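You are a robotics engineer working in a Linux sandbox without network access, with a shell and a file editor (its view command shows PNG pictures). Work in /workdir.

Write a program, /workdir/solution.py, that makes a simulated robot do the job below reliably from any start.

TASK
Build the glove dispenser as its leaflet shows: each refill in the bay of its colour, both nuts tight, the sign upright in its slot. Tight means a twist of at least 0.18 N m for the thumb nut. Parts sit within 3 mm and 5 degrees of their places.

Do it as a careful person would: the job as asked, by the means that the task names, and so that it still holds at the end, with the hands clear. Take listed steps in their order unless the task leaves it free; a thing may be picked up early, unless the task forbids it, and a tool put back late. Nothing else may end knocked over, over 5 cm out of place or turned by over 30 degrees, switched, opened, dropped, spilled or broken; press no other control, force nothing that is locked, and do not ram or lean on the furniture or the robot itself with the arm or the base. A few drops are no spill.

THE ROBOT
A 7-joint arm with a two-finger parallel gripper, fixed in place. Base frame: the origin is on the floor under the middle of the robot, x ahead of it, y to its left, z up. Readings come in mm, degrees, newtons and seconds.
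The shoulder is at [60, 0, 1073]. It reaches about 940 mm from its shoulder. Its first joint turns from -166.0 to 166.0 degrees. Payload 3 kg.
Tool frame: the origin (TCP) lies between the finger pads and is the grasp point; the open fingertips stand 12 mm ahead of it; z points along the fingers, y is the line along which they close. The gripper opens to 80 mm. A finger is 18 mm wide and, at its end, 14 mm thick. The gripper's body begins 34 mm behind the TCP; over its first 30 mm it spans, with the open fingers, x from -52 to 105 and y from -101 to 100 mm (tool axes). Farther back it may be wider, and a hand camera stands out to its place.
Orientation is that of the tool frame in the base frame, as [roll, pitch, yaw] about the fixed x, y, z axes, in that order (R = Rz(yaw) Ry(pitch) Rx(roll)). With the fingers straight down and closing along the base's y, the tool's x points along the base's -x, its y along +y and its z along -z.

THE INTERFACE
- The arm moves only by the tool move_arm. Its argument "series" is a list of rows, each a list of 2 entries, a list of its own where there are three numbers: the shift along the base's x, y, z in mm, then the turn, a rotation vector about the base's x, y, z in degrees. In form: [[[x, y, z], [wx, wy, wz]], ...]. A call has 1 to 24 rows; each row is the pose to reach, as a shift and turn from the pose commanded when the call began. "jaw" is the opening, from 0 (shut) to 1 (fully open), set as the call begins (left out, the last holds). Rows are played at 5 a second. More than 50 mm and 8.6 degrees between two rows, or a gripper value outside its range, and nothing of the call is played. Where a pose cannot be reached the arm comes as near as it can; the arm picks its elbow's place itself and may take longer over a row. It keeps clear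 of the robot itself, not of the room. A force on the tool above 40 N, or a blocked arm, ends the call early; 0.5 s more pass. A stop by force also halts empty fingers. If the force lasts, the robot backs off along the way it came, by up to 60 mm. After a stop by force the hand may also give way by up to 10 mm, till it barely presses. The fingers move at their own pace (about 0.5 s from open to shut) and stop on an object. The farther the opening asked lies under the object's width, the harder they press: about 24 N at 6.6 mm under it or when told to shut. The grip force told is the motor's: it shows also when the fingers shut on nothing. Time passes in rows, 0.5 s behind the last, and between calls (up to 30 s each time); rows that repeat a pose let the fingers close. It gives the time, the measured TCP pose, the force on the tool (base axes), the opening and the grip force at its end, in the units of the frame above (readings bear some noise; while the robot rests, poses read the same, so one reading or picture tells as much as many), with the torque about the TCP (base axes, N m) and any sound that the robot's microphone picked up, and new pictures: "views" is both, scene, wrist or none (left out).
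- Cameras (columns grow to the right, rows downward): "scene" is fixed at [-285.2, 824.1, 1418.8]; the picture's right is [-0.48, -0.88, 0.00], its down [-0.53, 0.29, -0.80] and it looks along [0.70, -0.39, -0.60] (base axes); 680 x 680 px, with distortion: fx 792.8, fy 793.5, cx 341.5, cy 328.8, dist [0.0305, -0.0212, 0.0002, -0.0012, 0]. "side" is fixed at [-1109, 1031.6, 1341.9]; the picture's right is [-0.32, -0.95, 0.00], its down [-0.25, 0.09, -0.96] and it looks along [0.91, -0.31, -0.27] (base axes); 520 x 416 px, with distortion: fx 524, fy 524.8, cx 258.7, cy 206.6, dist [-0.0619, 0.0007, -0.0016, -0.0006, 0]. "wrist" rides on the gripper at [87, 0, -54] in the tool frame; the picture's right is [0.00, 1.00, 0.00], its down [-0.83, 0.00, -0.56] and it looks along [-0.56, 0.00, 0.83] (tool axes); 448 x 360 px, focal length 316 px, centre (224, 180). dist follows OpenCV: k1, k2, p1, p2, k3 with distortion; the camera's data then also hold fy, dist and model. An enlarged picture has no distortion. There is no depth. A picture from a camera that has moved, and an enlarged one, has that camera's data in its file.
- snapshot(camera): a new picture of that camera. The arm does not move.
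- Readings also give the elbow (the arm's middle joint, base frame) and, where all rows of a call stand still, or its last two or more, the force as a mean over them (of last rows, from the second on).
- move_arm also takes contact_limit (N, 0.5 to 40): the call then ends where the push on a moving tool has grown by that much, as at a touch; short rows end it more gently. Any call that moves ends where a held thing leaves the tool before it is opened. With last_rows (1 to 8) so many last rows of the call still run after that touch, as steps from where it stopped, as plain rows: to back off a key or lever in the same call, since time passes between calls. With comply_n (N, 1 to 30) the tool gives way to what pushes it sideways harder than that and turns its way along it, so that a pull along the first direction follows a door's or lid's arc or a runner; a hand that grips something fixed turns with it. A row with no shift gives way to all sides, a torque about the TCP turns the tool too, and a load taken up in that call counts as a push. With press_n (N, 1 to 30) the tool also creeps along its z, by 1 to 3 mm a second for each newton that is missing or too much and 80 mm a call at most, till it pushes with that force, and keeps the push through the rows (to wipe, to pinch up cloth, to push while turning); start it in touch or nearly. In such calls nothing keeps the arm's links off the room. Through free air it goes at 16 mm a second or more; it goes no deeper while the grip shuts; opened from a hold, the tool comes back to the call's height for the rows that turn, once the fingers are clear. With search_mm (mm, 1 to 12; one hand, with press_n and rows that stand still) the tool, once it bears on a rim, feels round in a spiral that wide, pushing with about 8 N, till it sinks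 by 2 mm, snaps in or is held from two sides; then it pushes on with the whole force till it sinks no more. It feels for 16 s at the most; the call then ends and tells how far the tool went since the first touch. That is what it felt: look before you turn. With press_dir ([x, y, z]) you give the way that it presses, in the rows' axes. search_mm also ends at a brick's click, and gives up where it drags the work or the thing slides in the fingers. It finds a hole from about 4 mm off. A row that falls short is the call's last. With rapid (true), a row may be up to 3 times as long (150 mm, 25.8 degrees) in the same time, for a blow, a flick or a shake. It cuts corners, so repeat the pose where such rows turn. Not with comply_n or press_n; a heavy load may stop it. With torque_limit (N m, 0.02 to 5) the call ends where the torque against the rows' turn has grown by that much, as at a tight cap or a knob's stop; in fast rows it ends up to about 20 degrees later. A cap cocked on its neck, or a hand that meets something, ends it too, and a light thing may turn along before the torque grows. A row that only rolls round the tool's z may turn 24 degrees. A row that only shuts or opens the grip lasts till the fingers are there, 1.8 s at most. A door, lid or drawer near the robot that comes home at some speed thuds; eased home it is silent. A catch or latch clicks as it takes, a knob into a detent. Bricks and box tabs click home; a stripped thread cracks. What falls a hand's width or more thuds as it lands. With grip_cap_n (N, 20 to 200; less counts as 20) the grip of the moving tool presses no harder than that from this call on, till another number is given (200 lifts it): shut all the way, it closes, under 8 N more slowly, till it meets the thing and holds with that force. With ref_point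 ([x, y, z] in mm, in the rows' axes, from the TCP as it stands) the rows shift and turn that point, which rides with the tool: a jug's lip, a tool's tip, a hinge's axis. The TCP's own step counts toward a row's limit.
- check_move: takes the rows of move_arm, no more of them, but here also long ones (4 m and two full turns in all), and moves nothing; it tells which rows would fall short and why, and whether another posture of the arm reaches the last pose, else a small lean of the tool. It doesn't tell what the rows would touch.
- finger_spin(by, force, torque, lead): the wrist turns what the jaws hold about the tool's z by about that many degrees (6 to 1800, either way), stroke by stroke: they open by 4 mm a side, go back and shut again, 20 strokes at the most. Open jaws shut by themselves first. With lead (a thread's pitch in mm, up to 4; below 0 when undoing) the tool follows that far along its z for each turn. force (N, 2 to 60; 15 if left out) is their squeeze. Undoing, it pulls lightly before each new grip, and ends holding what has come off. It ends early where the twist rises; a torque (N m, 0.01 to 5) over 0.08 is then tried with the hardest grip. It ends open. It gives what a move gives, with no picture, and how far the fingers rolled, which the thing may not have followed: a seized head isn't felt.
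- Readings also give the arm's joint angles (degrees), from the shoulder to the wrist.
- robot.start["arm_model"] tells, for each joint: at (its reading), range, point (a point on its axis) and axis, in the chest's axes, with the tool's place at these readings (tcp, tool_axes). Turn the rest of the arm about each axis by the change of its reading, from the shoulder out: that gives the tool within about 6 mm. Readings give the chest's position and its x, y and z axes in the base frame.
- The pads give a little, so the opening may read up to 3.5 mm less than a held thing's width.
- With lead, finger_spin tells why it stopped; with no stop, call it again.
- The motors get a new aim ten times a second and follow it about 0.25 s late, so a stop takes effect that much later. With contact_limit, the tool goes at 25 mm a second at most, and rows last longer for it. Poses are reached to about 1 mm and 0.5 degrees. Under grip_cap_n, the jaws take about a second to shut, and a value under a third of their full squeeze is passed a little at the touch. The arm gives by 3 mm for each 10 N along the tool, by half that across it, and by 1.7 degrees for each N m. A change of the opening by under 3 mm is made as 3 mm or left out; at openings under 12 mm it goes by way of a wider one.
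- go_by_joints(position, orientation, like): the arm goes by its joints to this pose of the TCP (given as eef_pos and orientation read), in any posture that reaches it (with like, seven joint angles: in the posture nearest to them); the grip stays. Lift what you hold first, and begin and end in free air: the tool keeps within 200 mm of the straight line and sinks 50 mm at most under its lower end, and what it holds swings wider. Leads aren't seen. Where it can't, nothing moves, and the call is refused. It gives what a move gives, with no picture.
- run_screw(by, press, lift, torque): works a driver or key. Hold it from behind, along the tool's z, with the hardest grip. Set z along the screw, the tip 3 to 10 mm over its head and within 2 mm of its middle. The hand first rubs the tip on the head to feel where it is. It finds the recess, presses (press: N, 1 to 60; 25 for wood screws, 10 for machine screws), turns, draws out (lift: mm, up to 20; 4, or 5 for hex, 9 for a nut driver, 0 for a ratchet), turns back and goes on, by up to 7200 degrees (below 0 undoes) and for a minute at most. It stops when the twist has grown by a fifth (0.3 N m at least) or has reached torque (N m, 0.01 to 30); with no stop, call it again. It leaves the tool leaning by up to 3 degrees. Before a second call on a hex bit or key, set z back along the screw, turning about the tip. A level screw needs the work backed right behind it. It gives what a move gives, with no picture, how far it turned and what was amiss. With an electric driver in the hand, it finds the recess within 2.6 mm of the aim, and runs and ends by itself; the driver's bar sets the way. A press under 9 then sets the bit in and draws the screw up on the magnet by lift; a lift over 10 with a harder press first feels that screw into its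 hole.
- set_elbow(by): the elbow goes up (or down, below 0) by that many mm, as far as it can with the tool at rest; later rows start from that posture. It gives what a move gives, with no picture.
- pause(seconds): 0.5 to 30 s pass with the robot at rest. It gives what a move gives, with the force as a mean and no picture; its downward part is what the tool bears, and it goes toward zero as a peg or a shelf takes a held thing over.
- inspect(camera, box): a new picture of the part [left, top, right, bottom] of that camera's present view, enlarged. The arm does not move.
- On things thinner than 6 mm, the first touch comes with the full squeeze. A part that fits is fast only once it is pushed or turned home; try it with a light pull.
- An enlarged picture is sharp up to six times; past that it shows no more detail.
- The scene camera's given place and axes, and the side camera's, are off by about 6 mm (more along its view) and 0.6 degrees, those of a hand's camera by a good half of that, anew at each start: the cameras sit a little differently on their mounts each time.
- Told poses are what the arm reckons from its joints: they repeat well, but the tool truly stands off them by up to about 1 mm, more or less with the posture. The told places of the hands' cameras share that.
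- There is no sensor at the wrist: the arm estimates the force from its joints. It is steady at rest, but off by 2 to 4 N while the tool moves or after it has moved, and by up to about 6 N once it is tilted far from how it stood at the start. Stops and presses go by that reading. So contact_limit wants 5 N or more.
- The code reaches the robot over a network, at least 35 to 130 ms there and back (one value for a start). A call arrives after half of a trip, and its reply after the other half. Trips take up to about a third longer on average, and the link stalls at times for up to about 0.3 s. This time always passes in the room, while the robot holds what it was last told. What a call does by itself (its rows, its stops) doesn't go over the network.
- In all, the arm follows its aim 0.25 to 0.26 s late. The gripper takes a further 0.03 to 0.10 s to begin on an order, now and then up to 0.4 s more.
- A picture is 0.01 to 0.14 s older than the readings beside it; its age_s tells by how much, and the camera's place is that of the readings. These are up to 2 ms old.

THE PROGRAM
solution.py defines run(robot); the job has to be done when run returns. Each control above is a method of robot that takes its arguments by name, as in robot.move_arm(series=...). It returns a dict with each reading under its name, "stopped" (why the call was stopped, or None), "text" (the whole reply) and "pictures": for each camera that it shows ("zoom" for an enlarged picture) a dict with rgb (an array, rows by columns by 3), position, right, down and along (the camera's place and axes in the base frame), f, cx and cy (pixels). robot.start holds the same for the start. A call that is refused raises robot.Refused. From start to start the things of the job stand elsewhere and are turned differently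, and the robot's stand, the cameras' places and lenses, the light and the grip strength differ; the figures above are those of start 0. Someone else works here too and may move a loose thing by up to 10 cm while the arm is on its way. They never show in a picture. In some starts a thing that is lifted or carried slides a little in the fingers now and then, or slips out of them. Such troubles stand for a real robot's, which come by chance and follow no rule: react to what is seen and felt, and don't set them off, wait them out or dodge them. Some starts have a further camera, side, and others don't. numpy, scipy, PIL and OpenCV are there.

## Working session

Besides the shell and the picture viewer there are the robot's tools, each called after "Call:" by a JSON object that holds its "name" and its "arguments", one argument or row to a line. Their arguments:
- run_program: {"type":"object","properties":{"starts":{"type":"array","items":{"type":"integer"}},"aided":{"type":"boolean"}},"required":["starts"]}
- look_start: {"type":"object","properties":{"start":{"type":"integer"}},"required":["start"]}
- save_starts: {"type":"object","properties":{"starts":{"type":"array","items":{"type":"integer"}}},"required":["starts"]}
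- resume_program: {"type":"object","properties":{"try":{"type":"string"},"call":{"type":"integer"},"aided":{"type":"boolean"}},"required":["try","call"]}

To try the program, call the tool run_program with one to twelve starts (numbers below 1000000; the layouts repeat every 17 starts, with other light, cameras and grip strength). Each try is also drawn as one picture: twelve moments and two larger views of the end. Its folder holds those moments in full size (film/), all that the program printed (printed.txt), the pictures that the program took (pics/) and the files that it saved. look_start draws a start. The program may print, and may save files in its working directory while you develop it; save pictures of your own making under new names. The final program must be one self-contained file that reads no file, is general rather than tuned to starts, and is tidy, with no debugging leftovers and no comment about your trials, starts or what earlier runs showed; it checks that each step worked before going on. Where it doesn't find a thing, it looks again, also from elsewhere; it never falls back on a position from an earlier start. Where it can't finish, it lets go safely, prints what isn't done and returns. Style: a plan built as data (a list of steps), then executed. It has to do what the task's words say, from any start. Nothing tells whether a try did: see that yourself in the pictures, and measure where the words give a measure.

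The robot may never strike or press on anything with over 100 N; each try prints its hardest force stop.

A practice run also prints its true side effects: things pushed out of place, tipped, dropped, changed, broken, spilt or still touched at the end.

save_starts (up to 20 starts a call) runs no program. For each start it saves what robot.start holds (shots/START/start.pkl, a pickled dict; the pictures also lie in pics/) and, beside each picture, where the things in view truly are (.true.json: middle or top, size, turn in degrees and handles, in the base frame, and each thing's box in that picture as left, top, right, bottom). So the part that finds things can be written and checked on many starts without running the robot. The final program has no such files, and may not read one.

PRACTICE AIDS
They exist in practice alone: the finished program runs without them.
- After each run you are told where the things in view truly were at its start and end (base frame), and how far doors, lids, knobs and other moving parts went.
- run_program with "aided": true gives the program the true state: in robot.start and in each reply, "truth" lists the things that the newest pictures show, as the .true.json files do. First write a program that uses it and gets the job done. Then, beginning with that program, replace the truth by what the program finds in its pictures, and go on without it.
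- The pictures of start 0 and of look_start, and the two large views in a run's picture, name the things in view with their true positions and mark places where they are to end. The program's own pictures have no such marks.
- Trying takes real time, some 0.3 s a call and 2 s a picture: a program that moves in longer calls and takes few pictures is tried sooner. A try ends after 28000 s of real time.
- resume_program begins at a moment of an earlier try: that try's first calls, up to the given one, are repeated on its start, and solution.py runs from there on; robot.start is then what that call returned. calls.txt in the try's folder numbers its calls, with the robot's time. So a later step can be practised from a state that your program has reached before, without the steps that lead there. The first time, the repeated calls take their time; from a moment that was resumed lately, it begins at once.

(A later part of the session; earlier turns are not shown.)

```bash
cd /workdir && cat dev/src/e_kit.py dev/src/h_plan.py
```

```text
# ---------------------------------------------------------------- the kit

THREAD = 6.2    # how far over its seat a nut meets its thread


@dataclass(eq=False)
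class Kind:
    name: str
    shape: Shape
    depth: float            # how far under its top the TCP takes it
    offsets: tuple          # where along it the TCP may take it, the best place first
    entry: float            # how far over its seat it first meets the base
    mark: float             # how far from its middle it meets a stud, or the end of its bay or slot
    leeway: float = 4       # how much wider than it the fingers open to let it go
    leans: tuple = (0,)     # the angles at which it may stand in its seat
    round: bool = False

    @property
    def width(self):
        return 2 * self.shape.half[0]

    @property
    def foot(self):
        return -Z * self.shape.half[2]


CHEEK = Kind("cheek", drilled_shape((9, 60, 36.5), STUD_Y, "white"), 11, (0, 14, 26, 38), STUD_TOP, STUD_Y)
REFILLS = {colour: Kind(f"{colour} refill", refill_shape(colour), 4.5, (0, 14, 28, 40), 11, 59)
           for colour in REFILL_COLOURS}
BAR = Kind("keeper bar", drilled_shape((12, 119, 5), STUD_X, "grey"), -4, (42, 50, 58, 66), STUD_TOP - 73, STUD_X)
NUT = Kind("thumb nut", nut_shape(), -2, (0,), STUD_TOP - 83 - THREAD, 0, leeway=12, round=True)
SIGN = Kind("sign", sign_shape(), 13, (14, 26, 38), SLOT_TOP, 75, leeway=20, leans=(0, 2.2, -2.2))
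KIT = (CHEEK, CHEEK, *REFILLS.values(), BAR, NUT, NUT, SIGN)


def places(colours):
    """The kind of part and its seat for each place on a base whose bays have these colours, from the left."""
    found = {"keeper bar": (BAR, shift(0, STUD_Y, 78) @ turn(Z, 90)),
             "sign": (SIGN, shift(0, SLOT_Y, 67.5) @ turn(Z, 90))}
    for side, x in (("left", -STUD_X), ("right", STUD_X)):
        found[f"{side} cheek"] = CHEEK, shift(x, 0, 36.5)
        found[f"{side} thumb nut"] = NUT, shift(x, STUD_Y, 90.5 + THREAD)
    for x, colour in zip((-BAY_PITCH, 0, BAY_PITCH), colours):
        found[f"{colour} refill"] = REFILLS[colour], shift(x, 0, 36)
    return found


@dataclass(eq=False)
class Part:
    kind: Kind
    pose: np.ndarray = None     # where it is, if that is known
    last: np.ndarray = None     # where it was before it was taken or went missing
    grip: np.ndarray = None     # its pose in the tool's frame, while it is held
    seat: np.ndarray = None     # its pose on the base, once it is fitted

    def forget(self):
        self.pose, self.last = None, self.last if self.pose is None else self.pose

    def boxes(self):
        if self.kind.round:
            return [(self.pose @ turn(Z, angle), np.array([13, 5.4, 7.5])) for angle in (0, 45, 90, 135)]
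        return boxes_of(self.kind.shape, self.pose)


# ---------------------------------------------------------------- the plan

ATTEMPTS = 6


@dataclass(frozen=True)
class Step:
    action: str     # a method of Builder
    thing: str

    def __str__(self):
        return f"{self.action} the {self.thing}"


PLAN = [
    Step("find", "base"),
    Step("calibrate", "hand camera"),
    Step("find", "parts"),
    Step("fit", "left cheek"),
    Step("fit", "right cheek"),
    Step("fit", "blue refill"),
    Step("fit", "green refill"),
    Step("fit", "orange refill"),
    Step("fit", "keeper bar"),
    Step("fit", "left thumb nut"),
    Step("tighten", "left thumb nut"),
    Step("fit", "right thumb nut"),
    Step("tighten", "right thumb nut"),
    Step("fit", "sign"),
    Step("check", "dispenser"),
    Step("withdraw", "hand"),
]


def carry_out(builder, step):
    """Attempt a step until it works. Gives the last trouble if it never does, or else None."""
    trouble = None
    for _ in range(ATTEMPTS):
        try:
            if trouble:
                builder.recover(trouble)
            getattr(builder, step.action)(step.thing)
            return None
        except Trouble as new:
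            trouble = new
    return trouble


def run(robot):
    builder = Builder(robot)
    for number, step in enumerate(PLAN):
        if trouble := carry_out(builder, step):
            builder.give_up()
            print(f"Could not {step}: {trouble}.")
            print("Not done:", "; ".join(map(str, PLAN[number:])))
            return
    print("The dispenser is built.")
```

```bash
cd /workdir && cat dev/src/g_build.py
```

```text
# ---------------------------------------------------------------- handling the parts

TOUCH = 10      # the push, in N, that ends a part's way down
TWIST = 0.35    # the twist, in N m, that the nuts are given
IN_PAD_PLANE = np.array([1, 0, 1, 0, 1, 0])
PITCHES = (0, 7, 14, 20, 26, -8, -16)
CARRY = 153     # how far over the plate a part's foot is carried
HOVER = 12      # how far over its entry a part is lined up
UNFIT = 10      # the cost of a pose that the hand cannot take


@dataclass
class Grasp:
    tool: np.ndarray = None     # the tool's pose that takes the part
    grip: np.ndarray = None     # the part's pose in the tool's frame
    gap: float = None           # the opening on the way in
    seat: np.ndarray = None     # the part's place on the base, either way round
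    cost: float = UNFIT


class Builder:
    """Takes parts, brings them to their seats and checks the outcome."""

    def __init__(self, robot):
        self.arm = Arm(robot)
        self.bench = Bench(self.arm, robot.start)
        self.seat = None
        self.centred = False

    # taking

    def risk(self, tool, gap, obstacles):
        """Zero where the hand has room and reach to spare, UNFIT or more where it does not fit."""
        room = clearance([(tool @ pose, half) for pose, half in body_boxes()], obstacles)
        finger_room = clearance([(tool @ pose, half) for pose, half in finger_boxes(gap)], obstacles)
        return (self.arm.strain(tool) + 4 * max(0, 1 - room / 14) ** 2 + max(0, 1 - finger_room / 5)
                + UNFIT * (room < 2 or finger_room < 0.5))

    def seat_risk(self, kind, seat, grip, obstacles):
        viewing = self.viewing_pose(kind, seat, grip, kind.entry + HOVER)
        return (self.risk(self.bench.base @ seat @ inverse(grip), kind.width + 6, obstacles)
                + min(3, self.arm.strain(viewing) / 2))

    def plan_grasp(self, part, seat):
        """The grasp that suits both the part's present place and its seat."""
        kind, obstacles = part.kind, self.bench.boxes(without=part)
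        spins = [turn(Z, angle) for angle in range(0, 360, 10 if kind.round else 180)]
        sides = (0, 6, -6, 12, -12, 18, -18) if kind is BAR else (0,)
        holds = [(0.4 * rank + abs(pitch) / 14,
                  hand_pose((0, offset, kind.shape.half[2] - kind.depth + abs(pitch) / 6), 90, pitch))
                 for rank, offset in enumerate(kind.offsets) for pitch in ((0,) if kind.round else PITCHES)]
        ways = sorted(((3 / extra + abs(side) / 8, side, kind.width + extra + 2 * abs(side))
                       for side in sides for extra in (8, 12, 18)), key=first)
        best = Grasp()
        for awkward, hold in sorted(holds, key=first):
            cost, place = min(((awkward + self.seat_risk(kind, seat @ spin, inverse(hold), obstacles), seat @ spin)
                               for spin in spins), key=first)
            for (more, side, gap), spin in itertools.product(ways, spins):
                if cost + more < best.cost:
                    tool = level(part.pose) @ spin @ shift(side) @ hold
                    grasp = Grasp(tool, inverse(hold), gap, place, cost + more + self.risk(tool, gap, obstacles))
                    best = min(best, grasp, key=lambda option: option.cost)
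        return best

    def surround(self, part, seat):
        """Set the open fingers round a part, with looks at it on the way. Gives the grasp."""
        arm, bench, kind = self.arm, self.bench, part.kind
        above = None
        for _ in range(4):
            grasp = self.plan_grasp(part, seat)
            if grasp.tool is None:
                raise Trouble(f"no room to take the {kind.name}")
            if above is not None and np.all(np.array(apart(raised(grasp.tool, 60), above)) < (15, 11)):
                break
            above = raised(grasp.tool, 60)
            bench.travel(above)
            bench.see_loose(part)
        clear = kind.depth + FINGER_TIP + 8
        arm.move(raised(grasp.tool, clear), step=20, jaw=grasp.gap / OPENING)
        hold = inverse(level(part.pose)) @ grasp.tool
        bench.see_loose(part)
        grasp.tool = level(part.pose) @ hold
        arm.settle(raised(grasp.tool, clear), grasp.tool[:3, 3] + Z * clear)
        if arm.slide(grasp.tool[2, 3] - arm.pose[2, 3], 5, contact_limit=7):
            raise Trouble(f"the fingers met something on their way round the {kind.name}")
        return grasp

    def take(self, part, seat):
        """Take the part from where it stands, and note its seat, turned the way that suits the grasp."""
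        arm, grasp = self.arm, self.surround(part, seat)
        arm.set_jaws(0)
        if not self.holds(part.kind):
            raise Trouble(f"the fingers missed the {part.kind.name}")
        part.grip = from_twist(to_twist(inverse(arm.pose) @ grasp.tool) * IN_PAD_PLANE) @ grasp.grip
        part.last, self.seat = arm.pose @ part.grip, grasp.seat
        if stop := arm.slide(25, 6):
            raise Trouble(stop)

    def holds(self, kind):
        return max(kind.width - 4, kind.width / 2) < self.arm.gap < kind.width + 1.5

    # bringing to the seat

    def see_load(self, pictures):
        """Bring the held part's pose in the fingers up to date."""
        bench, part, tool = self.bench, self.bench.held, self.arm.pose
        side = 0.4 if self.centred else 1.5
        slack = (2, side, 2, 0.5, 1.5, 0.01) if part.kind.round else (4, side, 3, 0.35, 4, 0.25)
        slips = sorted(itertools.product((0, 7, -7), (0, 6, -6), (0, 6, -6, 12, -12)), key=np.linalg.norm)
        guesses = [tool @ shift(x, 0, z) @ turn(Y, pitch) @ part.grip for x, z, pitch in slips]
        fit = best_fit(pictures, part.kind.shape, guesses, slack, boxes_of(bench.base_shape, bench.base), 0.8,
                       (*RADII, 0.4), tool[:3, :3])
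        if fit.support < 0.55 or not self.holds(part.kind):
            raise BadGrip(f"the {part.kind.name} does not sit in the fingers as it should")
        part.grip, part.pose = inverse(tool) @ fit.pose, fit.pose

    def centre_camera(self):
        """The first part in the fingers shows where the tool's middle truly is."""
        part = self.bench.held
        self.see_load([self.bench.snap()])
        offset = carry(part.grip, inverse(part.grip)[:3, 3] * [0, 1, 1])[1]
        self.bench.centre_camera(offset)
        part.grip, self.centred = shift(y=-offset) @ part.grip, True

    def over_seat(self, height):
        """The tool's pose that holds the part at a height over its seat."""
        return self.bench.base @ raised(self.seat, height) @ inverse(self.bench.held.grip)

    def off_seat(self):
        """The held part's shift and turn from its seat, in the seat's axes."""
        return to_twist(inverse(self.bench.base @ self.seat) @ self.arm.pose @ self.bench.held.grip)

    def entry_point(self, kind, seat, grip):
        """Where the part's end on the camera's side first meets the base."""
        return carry(self.bench.base @ raised(seat, kind.entry), kind.foot + Y * kind.mark * np.sign(grip[0, 1]))

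    def viewing_pose(self, kind, seat, grip, height):
        """Over the seat, but held back or aside so that the camera sees the entry past the part."""
        base, entry = self.bench.base, self.entry_point(kind, seat, grip)
        tool = base @ raised(seat, height) @ inverse(grip)
        if kind is BAR:
            return tool @ shift(y=26 * np.sign((base[:3, 3] - entry) @ tool[:3, 1]))
        camera = tool @ self.bench.lens
        sight, forward = camera[:3, :3] @ [0, -0.46, 1], unit(tool[:3, 0] * [1, 1, 0])
        back = (camera[:3, 3] + sight * (entry[2] - camera[2, 3]) / sight[2] - entry) @ forward
        return shift(*(-np.clip(back, 0, 60 if kind.round else 25) * forward)) @ tool

    def line_up(self):
        """Bring the held part near its entry, by looks at it and at the base from two heights."""
        arm, bench, part = self.arm, self.bench, self.bench.held
        kind = part.kind
        for height, go in ((CARRY - carry(self.seat, kind.foot)[2], bench.travel), (kind.entry + HOVER, arm.move)):
            over = self.over_seat(height)
            aside = difference(over, self.viewing_pose(kind, self.seat, part.grip, height))[:3]
            options = [shift(*(aside * share)) @ over for share in (1, 0.8, 0.6, 0.4, 0.2)]
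            go(next((pose for pose in options if arm.strain(pose) < UNFIT), over))
            if not self.centred:
                self.centre_camera()
            whole, entry = bench.snap(), self.entry_point(kind, self.seat, part.grip)
            end = Y * kind.mark * np.sign(part.grip[0, 1])
            if kind.round or kind is BAR:
                close, own = bench.zoom(whole, [entry], 45), bench.zoom(whole, [carry(part.pose, end)], 70)
            else:
                close = own = bench.zoom(whole, [entry, carry(part.pose, end + kind.foot)], 50)
            self.see_load([whole, own])
            bench.refit_base([whole, close])
            if self.risk(self.over_seat(4), kind.width, bench.boxes(without=part)) >= UNFIT:
                raise BadGrip(f"the hand cannot bring the {kind.name} home with this grip")
        bench.refine_base(close)

    def lower(self, push):
        height = self.off_seat()[2]
        self.arm.slide(-height - 3, 4 if height > 15 else 2, contact_limit=push)

    def feel_round(self):
        self.arm.play([np.zeros(6)] * 5, press_n=10, search_mm=3, press_dir=[0, 0, -1])

    def straighten(self, height):
        """Set the held part true about the point where it has entered: a cheek's stud, or the middle of its foot."""
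        arm, part = self.arm, self.bench.held
        pivot = part.kind.foot + Z * min(part.kind.entry - height, 2 * part.kind.shape.half[2]) / 2
        pivot = carry(part.grip, pivot + Y * STUD_Y * self.seat[1, 1] * (part.kind is CHEEK))
        goal = self.over_seat(height + 2)
        goal = shift(*(carry(arm.pose, pivot) - carry(goal, pivot))[:2]) @ goal
        arm.move(goal, step=3, swing=1)
        arm.settle(goal, carry(goal, pivot))

    def insert(self):
        """Lower the held part until it bears. Where it catches on a rim, feel round; where it jams, set it true."""
        arm, bench, part = self.arm, self.bench, self.bench.held
        kind, goal = part.kind, self.over_seat(part.kind.entry + 4)
        arm.move(raised(goal, 5), step=15, swing=3)
        arm.slide(goal[2, 3] - arm.pose[2, 3], 4)
        arm.settle(goal, carry(goal @ part.grip, kind.foot))
        if not arm.slide(-9, 2, contact_limit=TOUCH):
            self.lower(TOUCH)
        jam = np.inf
        for _ in range(6):
            whole = bench.snap()
            self.see_load([whole, bench.zoom(whole, [arm.pose[:3, 3]], 70)] if kind.round else [whole])
            off = self.off_seat()
            aside, height, tilt = np.linalg.norm(off[:2]), off[2], abs(off[3]) * (not kind.round)
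            highest = height + kind.mark * np.radians(tilt)
            if height > -3.5 and highest < 4.5 and aside < 7:
                return
            entered = highest < kind.entry - 3
            if highest < 4.5 or tilt > 8 or not entered and (aside > 2.5 or tilt > 2):
                break
            if entered and height < jam - 2:
                jam = height
                self.straighten(height)
                self.lower(1.5 * TOUCH)
            else:
                self.feel_round()
        raise Trouble(f"the {kind.name} does not go into its place")

    def let_go(self):
        """Ease the push and open. A short step first keeps the fingers from swinging out against a neighbour."""
        arm, part = self.arm, self.bench.held
        if arm.force[2] > 5:
            arm.slide(0.3 * (arm.force[2] - 3), 1)
        if part.kind is not SIGN:
            arm.set_jaws(arm.gap - 1)
        part.pose = arm.pose @ part.grip
        arm.set_jaws(part.kind.width + part.kind.leeway)
        part.grip = None

    def put_back(self):
        """Set the held part down where it was taken from."""
        arm, part = self.arm, self.bench.held
        tool = level(part.last) @ inverse(part.grip)
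        self.bench.travel(raised(tool, 25))
        arm.settle(raised(tool, 25), carry(part.last, part.kind.foot) + Z * 25)
        arm.slide(-35, 2, contact_limit=TOUCH)
        if part.kind is SIGN and arm.pose[2, 3] > tool[2, 3] + 5:
            self.feel_round()
        self.let_go()

    def stand_upright(self, sign):
        """Where the sign has tipped against a wall of its slot, stand it up by a pinch."""
        for _ in range(3):
            off = self.bench.seen_in_seat(sign, self.seat, self.bench.snap())
            if off is not None and abs(off[4]) < 1:
                return
            self.arm.set_jaws(0)
            self.arm.set_jaws(SIGN.width + SIGN.leeway)

    def fit(self, place):
        """Bring a part to the named place, and make sure that it sits there."""
        bench = self.bench
        kind, seat = places(bench.colours)[place]
        if not bench.held:
            loose = [part for part in bench.parts if part.kind is kind and part.seat is None]
            for part in loose:
                if part.pose is None and apart(part.last, bench.base @ seat)[0] < 130 and bench.check_seat(part, seat):
                    return
            bench.survey()
            self.take(min(loose, key=lambda part: self.plan_grasp(part, seat).cost), seat)
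        part = bench.held
        self.line_up()
        self.insert()
        self.let_go()
        if kind is SIGN:
            self.stand_upright(part)
        if kind is NUT:
            bench.book(part, self.seat)
            return
        part.forget()
        self.arm.slide(40, 8)
        if not bench.check_seat(part, self.seat):
            raise Trouble(f"the {kind.name} does not sit in its place")

    # the nuts

    def follow_nut(self, nut, home):
        """Keep the open fingers level with a nut on its stud. Gives the nut's height over its home."""
        arm, bench = self.arm, self.bench
        bench.see_loose(nut)
        point = carry(nut.pose, -NUT.foot - Z * NUT.depth)
        if np.linalg.norm((point - arm.pose[:3, 3])[:2]) < 3.5:
            point[:2] = arm.pose[:2, 3]
        tool = hand_pose(point, heading_of(arm.pose))
        arm.move(tool, step=5)
        arm.settle(tool, point)
        height = (inverse(bench.base @ home) @ nut.pose)[2, 3]
        nut.seat = raised(home, height)
        return height

    def stands_fast(self):
        """Turn a nut on with the hardest grip. Once it stands fast, its facets ripple through the pads."""
        arm = self.arm
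        arm.move(arm.pose @ turn(Z, -np.clip(arm.joints[6] - arm.roll_range[1] + 135, 0, 135)))
        arm.set_jaws(0)
        gaps = []
        for angle in (55, 7, 7, 7, 7, 7, 7, 7):
            arm.move(arm.pose @ turn(Z, angle))
            gaps.append(arm.gap)
        arm.set_jaws(NUT.width + NUT.leeway)
        return np.diff(gaps).max() > 0.15 and np.diff(gaps).min() < -0.15

    def tighten(self, place):
        """Spin the nut at the named place down its stud until it takes the full twist."""
        arm, bench = self.arm, self.bench
        home = raised(places(bench.colours)[place][1], -THREAD)
        nut = next(part for part in bench.parts if part.seat is not None and apart(part.seat, home)[0] < 12)
        if apart(arm.pose, nut.pose)[0] > 20:
            self.surround(nut, nut.seat)
        height, risen = np.inf, None
        for _ in range(8):
            before, height = height, self.follow_nut(nut, home)
            if height < (2 if risen or height > before - 0.4 else 0.6) and self.stands_fast():
                break
            start = arm.pose[2, 3]
            turns = float(np.clip(height + 0.8, 0.5, 5))
            risen = arm.note(arm.ask("finger_spin", by=round(360 * turns), force=60, torque=TWIST, lead=1.0))
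            nut.pose = raised(nut.pose, arm.pose[2, 3] - start)
        else:
            raise Trouble("the thumb nut does not come tight")
        arm.slide(40, 8)
        if not bench.check_seat(nut, home):
            raise Trouble("the thumb nut does not sit in its place")

    # the other steps

    def find(self, thing):
        {"base": self.bench.find_base, "parts": self.bench.survey}[thing]()

    def calibrate(self, _):
        self.bench.calibrate()

    def check(self, _):
        self.bench.check_all()

    def withdraw(self, _):
        self.bench.travel(self.bench.park)

    def get_clear(self):
        """Take stock of what the fingers hold, and rise over everything."""
        arm, bench, part = self.arm, self.bench, self.bench.held
        arm.rest()
        if part and not self.holds(part.kind):
            part.pose, part.grip = arm.pose @ part.grip, None
        if not bench.held and arm.reply["finger_force"] > 5:
            arm.set_jaws(arm.gap + 12)
        arm.slide(max(5, bench.safe_height - arm.pose[2, 3]), 8)

    def recover(self, trouble):
        """Make ready for another attempt at a step."""
        bench = self.bench
        self.get_clear()
        if bench.held and isinstance(trouble, BadGrip):
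            self.put_back()
            self.get_clear()
        if not bench.held:
            for part in bench.parts:
                if part.seat is None:
                    part.forget()
        if bench.base is not None and isinstance(trouble, BaseMoved):
            bench.follow_base()

    def give_up(self):
        """Put down what is held and get the hand out of the way."""
        for _ in range(ATTEMPTS):
            with contextlib.suppress(Trouble):
                self.get_clear()
                if self.bench.held:
                    self.put_back()
                    self.get_clear()
                return
```

```bash
cd /workdir && cat dev/src/f_bench.py
```

```text
# ---------------------------------------------------------------- looking at the bench

SURE = 0.7      # the share of a thing's edges that a picture must bear out
ROAM = 430      # how far from the base the hand may go for a look


class Bench:
    """What is known of the things on the table, and the looks that keep it up to date."""

    def __init__(self, arm, start):
        self.arm, self.park = arm, arm.pose
        self.lens = inverse(arm.pose) @ Picture(start["pictures"]["wrist"]).told
        self.mount = np.eye(4)
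        self.base = self.base_shape = self.colours = None
        self.parts = [Part(kind) for kind in KIT]

    @property
    def table(self):
        return self.base[2, 3] - PLATE_HEIGHT if self.base is not None else self.arm.shoulder[2] - 300

    @property
    def held(self):
        return next((part for part in self.parts if part.grip is not None), None)

    @property
    def safe_height(self):
        """The least height of the TCP at which the hand and its load pass over everything."""
        part = self.held
        return self.table + 160 + (FINGER_TIP if part is None else carry(part.grip, part.kind.foot)[2] + 5)

    def boxes(self, without=None, base=True, fitted=True):
        """Solid boxes of the things whose places are known."""
        known = [part for part in self.parts
                 if part.pose is not None and part is not without and (fitted or part.seat is None)]
        return [box for part in known for box in part.boxes()] + (boxes_of(self.base_shape, self.base) if base else [])

    def picture(self, data):
        return Picture(data, self.mount, [(self.arm.pose @ pose, half) for pose, half in finger_boxes(self.arm.gap)])

    def snap(self):
        self.arm.rest()
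        if self.held:
            self.held.pose = self.arm.pose @ self.held.grip
        return self.picture(self.arm.ask("snapshot", camera="wrist")["pictures"]["wrist"])

    def zoom(self, whole, points, margin):
        """An enlarged picture of the part of the present view that holds the points."""
        pixels = np.clip(whole.project(np.array(points))[0], 0, whole.size)
        half = whole.size / 2 * np.clip(((np.ptp(pixels, axis=0) + 2 * margin) / whole.size).max(), 1 / 6, 0.8)
        middle = np.clip((pixels.min(0) + pixels.max(0)) / 2, half, whole.size - half)
        box = [int(value) for value in np.r_[middle - half, middle + half]]
        return self.picture(self.arm.ask("inspect", camera="wrist", box=box)["pictures"]["zoom"])

    def travel(self, goal):
        """Go up, across and down to the goal. An empty hand opens on the way."""
        arm, safe = self.arm, self.safe_height
        options = {} if self.held else {"jaw": 1.0}
        if np.linalg.norm(difference(arm.pose, goal)[:2]) > 15 or apart(arm.pose, goal)[1] > 10:
            if arm.pose[2, 3] < safe - 3:
                arm.move(at_height(arm.pose, safe), step=30)
            if goal[2, 3] < safe - 3:
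                arm.move(at_height(goal, safe), **options)
        arm.move(goal, **options)

    def view_pose(self, target, side, distance, tilt):
        """The tool's pose for a look at the target. The side turns the camera round it, from the robot's side."""
        built_in = np.degrees(np.arccos(self.lens[2, 2]))
        tool = hand_pose(NONE, self.arm.azimuth(target) + 180 + side, tilt - built_in)
        camera = tool @ self.lens
        return shift(*(target - camera[:3, 2] * distance - camera[:3, 3])) @ tool

    def look_at(self, target, side, distance, tilt):
        """Take a picture from the view asked for, or from the nearest one that the arm reaches with ease."""
        if side is None:
            side = wrap(heading_of(self.arm.pose) - self.arm.azimuth(target) - 180)
        options = [(self.view_pose(target, side * share, distance, tilt + more), 3 * (1 - share) + more / 15)
                   for share in (1, 0.85, 0.7, 0.5, 0) for more in (0, 6, 12, 18, 24, 30)]
        tool = min(options, key=lambda option: self.arm.strain(option[0]) + option[1])[0]
        if self.base is not None:
            out = difference(self.base, tool)[:3] * [1, 1, 0]
            tool = shift(*(unit(out) * min(0, ROAM - np.linalg.norm(out)))) @ tool
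        self.travel(at_height(tool, max(tool[2, 3], self.safe_height)))
        return self.snap()

    def around(self, point, swing, radius):
        """The point of the table at a radius from the shoulder, swung round it from the given point."""
        return carry(turn(Z, self.arm.azimuth(point) + swing), X * radius) + [*self.arm.shoulder[:2], self.table]

    # the base

    def assembly(self, colours):
        """The shape of the base with all that has been fitted to it."""
        shape = base_shape(colours)
        for part in self.parts:
            if part.seat is not None:
                shape.add(part.kind.shape, part.seat)
        return shape

    def place_base(self, pose):
        self.base = pose
        for part in self.parts:
            if part.seat is not None:
                part.pose = pose @ part.seat

    def spot_base(self, picture):
        """Seek the base in a picture, by its labels and near its last place. Gives its fit, or None."""
        guesses = [guess for guess in label_rows(picture) if self.colours in (None, guess[1])]
        guesses += [(pose, self.colours) for pose in near(self.base, 8)] if self.base is not None else []
        boxes = boxes_of(self.held.kind.shape, self.arm.pose @ self.held.grip) if self.held else []
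        fits = [(fit_shape([picture], self.assembly(colours), pose, (20, 20, 30, 2, 2, 10), boxes, (6, *RADII)), colours)
                for pose, colours in guesses]
        fit, colours = max(fits, key=lambda entry: entry[0].score, default=(Fit(None), None))
        if fit.support < SURE or fit.seen < 0.25:
            return None
        self.colours, self.base_shape = colours, base_shape(colours)
        self.place_base(level(fit.pose))
        return fit

    def find_base(self):
        """Look for the base with the scene camera; failing that, with the hand camera from several places."""
        self.travel(self.park)
        scene = Picture(self.arm.ask("snapshot", camera="scene")["pictures"]["scene"])
        if self.spot_base(scene):
            return
        aim = scene.eye + scene.camera[:3, 2] * (self.table - scene.eye[2]) / scene.camera[2, 2]
        for swing, radius in itertools.product((0, 18, -18, 36, -36), (620, 460)):
            target = self.around(aim if self.base is None else self.base[:3, 3], swing, radius)
            if self.spot_base(self.look_at(target, 0, 440, 24)):
                return
        raise BaseMoved("the base is nowhere to be seen")

    def follow_base(self):
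        """Find the base again after it has been moved."""
        height = self.base[2, 3]
        self.find_base()
        self.place_base(at_height(self.base, height))
        for side in (0, 60, -60):
            if self.spot_base(self.look_at(self.base[:3, 3], side, 380, 34)):
                self.place_base(at_height(self.base, height))
                return
        raise BaseMoved("the base does not show clearly")

    def calibrate(self):
        """Find how the hand camera sits, from looks at the base from all sides and at the fingers."""
        sightings = []
        for side, tilt in ((-85, 30), (0, 46), (0, 10), (80, 26), (165, 19)):
            picture = self.look_at(self.base[:3, 3], side, 310, tilt)
            if fit := self.spot_base(picture):
                sightings.append((picture, fit, np.diag([0.6, 0.6, 0.6, 0.06, 0.06, 0.06]) ** 2, None))
        if len(sightings) < 3:
            raise BaseMoved("the base did not show clearly from all sides")
        self.solve_mount(sightings)
        whole, tool = self.snap(), self.arm.pose
        pads = [self.zoom(whole, carry(tool, [[9, side * (self.arm.gap / 2 + 7), 0]]), 45) for side in (1, -1)]
        for pad in pads:
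            pad.fingers = []
        fit = best_fit(pads, finger_shape(self.arm.gap), [tool @ shift(z=back) for back in (0, 2, -2, 4, -4)],
                       (2, 2, 2, 0.02, 0.02, 0.02), [], 1, (2, 1.2, 0.7, 0.4, 0.3))
        if fit.support > 0.8:
            self.solve_mount(sightings + [(pads[0], fit, np.diag([0.6, 0.6, 0.4, 9, 9, 9]) ** 2, tool)])

    def solve_mount(self, sightings):
        """Sightings are a picture, a fit, its further uncertainty and the thing's pose if that is known."""
        weights = [np.linalg.cholesky(np.linalg.inv(np.linalg.inv(fit.information) + noise)).T
                   for _, fit, noise, _ in sightings]

        def residuals(values):
            mount, base = from_twist(values[:6]), level(self.base) @ from_twist(values[6:])
            errors = [weight @ difference(picture.told @ mount @ inverse(picture.camera) @ fit.pose,
                                          base if known is None else known)
                      for (picture, fit, _, known), weight in zip(sightings, weights)]
            return np.concatenate(errors + [values[:6] / [4, 4, 8, 0.4, 0.4, 0.4], values[9:11] / 0.3])

        solution = least_squares(residuals, np.zeros(12))
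        if abs(solution.fun).max() > 8:
            raise Trouble("the looks at the base disagree")
        self.mount, self.base = from_twist(solution.x[:6]), level(self.base) @ from_twist(solution.x[6:])

    def centre_camera(self, offset):
        """Correct the mount by how far off the tool's middle a gripped part seemed to be."""
        self.mount = inverse(self.lens) @ shift(y=-offset) @ self.lens @ self.mount

    def refit_base(self, pictures, in_front=()):
        """Bring the base's pose up to date, as the camera sees it from here."""
        fit = best_fit(pictures, self.assembly(self.colours), near(self.base, 4), (1.5, 1.5, 0.7, 0.05, 0.05, 0.3),
                       self.boxes(base=False, fitted=False) + list(in_front), 0.8, (3, 2, 1.2, 0.8, 0.6))
        if fit.support < 0.6:
            raise BaseMoved("the base is not where it was")
        self.place_base(fit.pose)

    def refine_base(self, close_up):
        """Shift the base's pose so that it is right for the spot that an enlarged picture shows."""
        fit = fit_shape([close_up], self.base_shape, self.base, (1, 1, 0.4, 0.01, 0.01, 0.01), self.boxes(base=False),
                        (1.2, 0.8, 0.5, 0.4))
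        if fit.support > SURE:
            self.place_base(fit.pose)

    # the parts in their seats

    def seen_in_seat(self, part, seat, picture):
        """The part's shift and turn from its seat if the picture shows it there, or else None."""
        kind, pose = part.kind, self.base @ seat
        guesses = [pose @ shift(*kind.foot) @ turn(Y, lean) @ shift(*-kind.foot) for lean in kind.leans]
        slack = (1.5, 1.5, 1.5, 1, 1, 0.01 if kind.round else 1)
        fit = best_fit([picture], kind.shape, guesses, slack, self.boxes(without=part), 0.9)
        distance, angle = apart(fit.pose, pose)
        if fit.support > 0.6 and fit.colour > 0.4 and fit.seen > 0.15 and distance < 3.5 and angle < 3.5:
            return to_twist(inverse(pose) @ fit.pose)
        return None

    def book(self, part, seat):
        part.seat, part.pose = seat, self.base @ seat

    def check_seat(self, part, seat):
        """Look at a seat, from several sides if need be, and book the part as fitted if it sits there."""
        for side in (None, 50, -50):
            picture = self.look_at(carry(self.base @ seat, -part.kind.foot), side, 240, 24)
            self.refit_base([picture], boxes_of(part.kind.shape, self.base @ seat))
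            off = self.seen_in_seat(part, seat, picture)
            if off is not None:
                self.book(part, seat @ from_twist(off * [1, 1, 0, 0, part.kind is SIGN, 1]))
                return True
        return False

    def check_all(self):
        """Make sure that every part is still in its seat."""
        unseen = list(self.parts)
        for side in (0, 70, -70, 35, -35):
            picture = self.look_at(carry(self.base, Z * 60), side, 320, 30)
            self.refit_base([picture])
            unseen = [part for part in unseen if self.seen_in_seat(part, part.seat, picture) is None]
            if not unseen:
                return
        raise Trouble("not seen in place: " + ", ".join(part.kind.name for part in unseen))

    # the loose parts

    def see_loose(self, part):
        """Make sure that a part still stands where it was, and bring its pose up to date."""
        pictures = [self.snap()]
        if part.kind.round:
            pictures.append(self.zoom(pictures[0], [part.pose[:3, 3]], 60))
        slack = (4, 4, 1.5, 0.5, 0.5, 0.01 if part.kind.round else 4)
        fit = best_fit(pictures, part.kind.shape, near(part.pose, 4), slack, self.boxes(without=part), 0.85)
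        if fit.support < SURE or fit.colour < 0.45:
            raise (Trouble if part.seat is None else BaseMoved)(f"the {part.kind.name} is not where it was")
        part.pose = fit.pose

    def spot_part(self, part, picture, middle):
        """Seek a part round the middle of a picture, where no other thing is known to be."""
        kind, boxes = part.kind, self.boxes(without=part)
        rest = shift(z=self.table + TRAY_FLOOR) @ shift(*-kind.foot)
        fits = [fit_shape([picture], kind.shape, guess, (10, 10, 2, 0.5, 0.5, 0.01 if kind.round else 10), boxes)
                for guess in search_picture(picture, kind.shape, rest, middle, 300, 1 if kind.round else 180, 6)]
        fits = [fit for fit in fits if fit.support > SURE and fit.colour > 0.75 and fit.seen > 0.6
                and clearance(Part(kind, fit.pose).boxes(), boxes) > -3]
        part.pose = max(fits, key=lambda fit: fit.score, default=Fit(None)).pose

    def missing(self):
        return [part for part in self.parts if part.pose is None]

    def views(self):
        """Targets, sides and distances for looks over the table, and at where missing parts last were."""
        middle = self.base[:3, 3]
        radius = np.linalg.norm((middle - self.arm.shoulder)[:2])
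        for further, side in itertools.product((50, -100), (0, 70, -70)):
            for swing in (30, 0, -30):
                yield self.around(middle, swing * 620 / max(radius, 500), radius + further), side, 440
            for part in self.parts:
                if part.pose is None and part.last is not None:
                    yield np.r_[part.last[:2, 3], self.table], side, 340

    def survey(self):
        """Look over the table until all the parts are found."""
        for target, side, distance in self.views():
            if not self.missing():
                return
            picture = self.look_at(target, side, distance, 20)
            for part in self.missing():
                self.spot_part(part, picture, target)
        if self.missing():
            raise Trouble("nowhere to be seen: " + ", ".join(part.kind.name for part in self.missing()))
```

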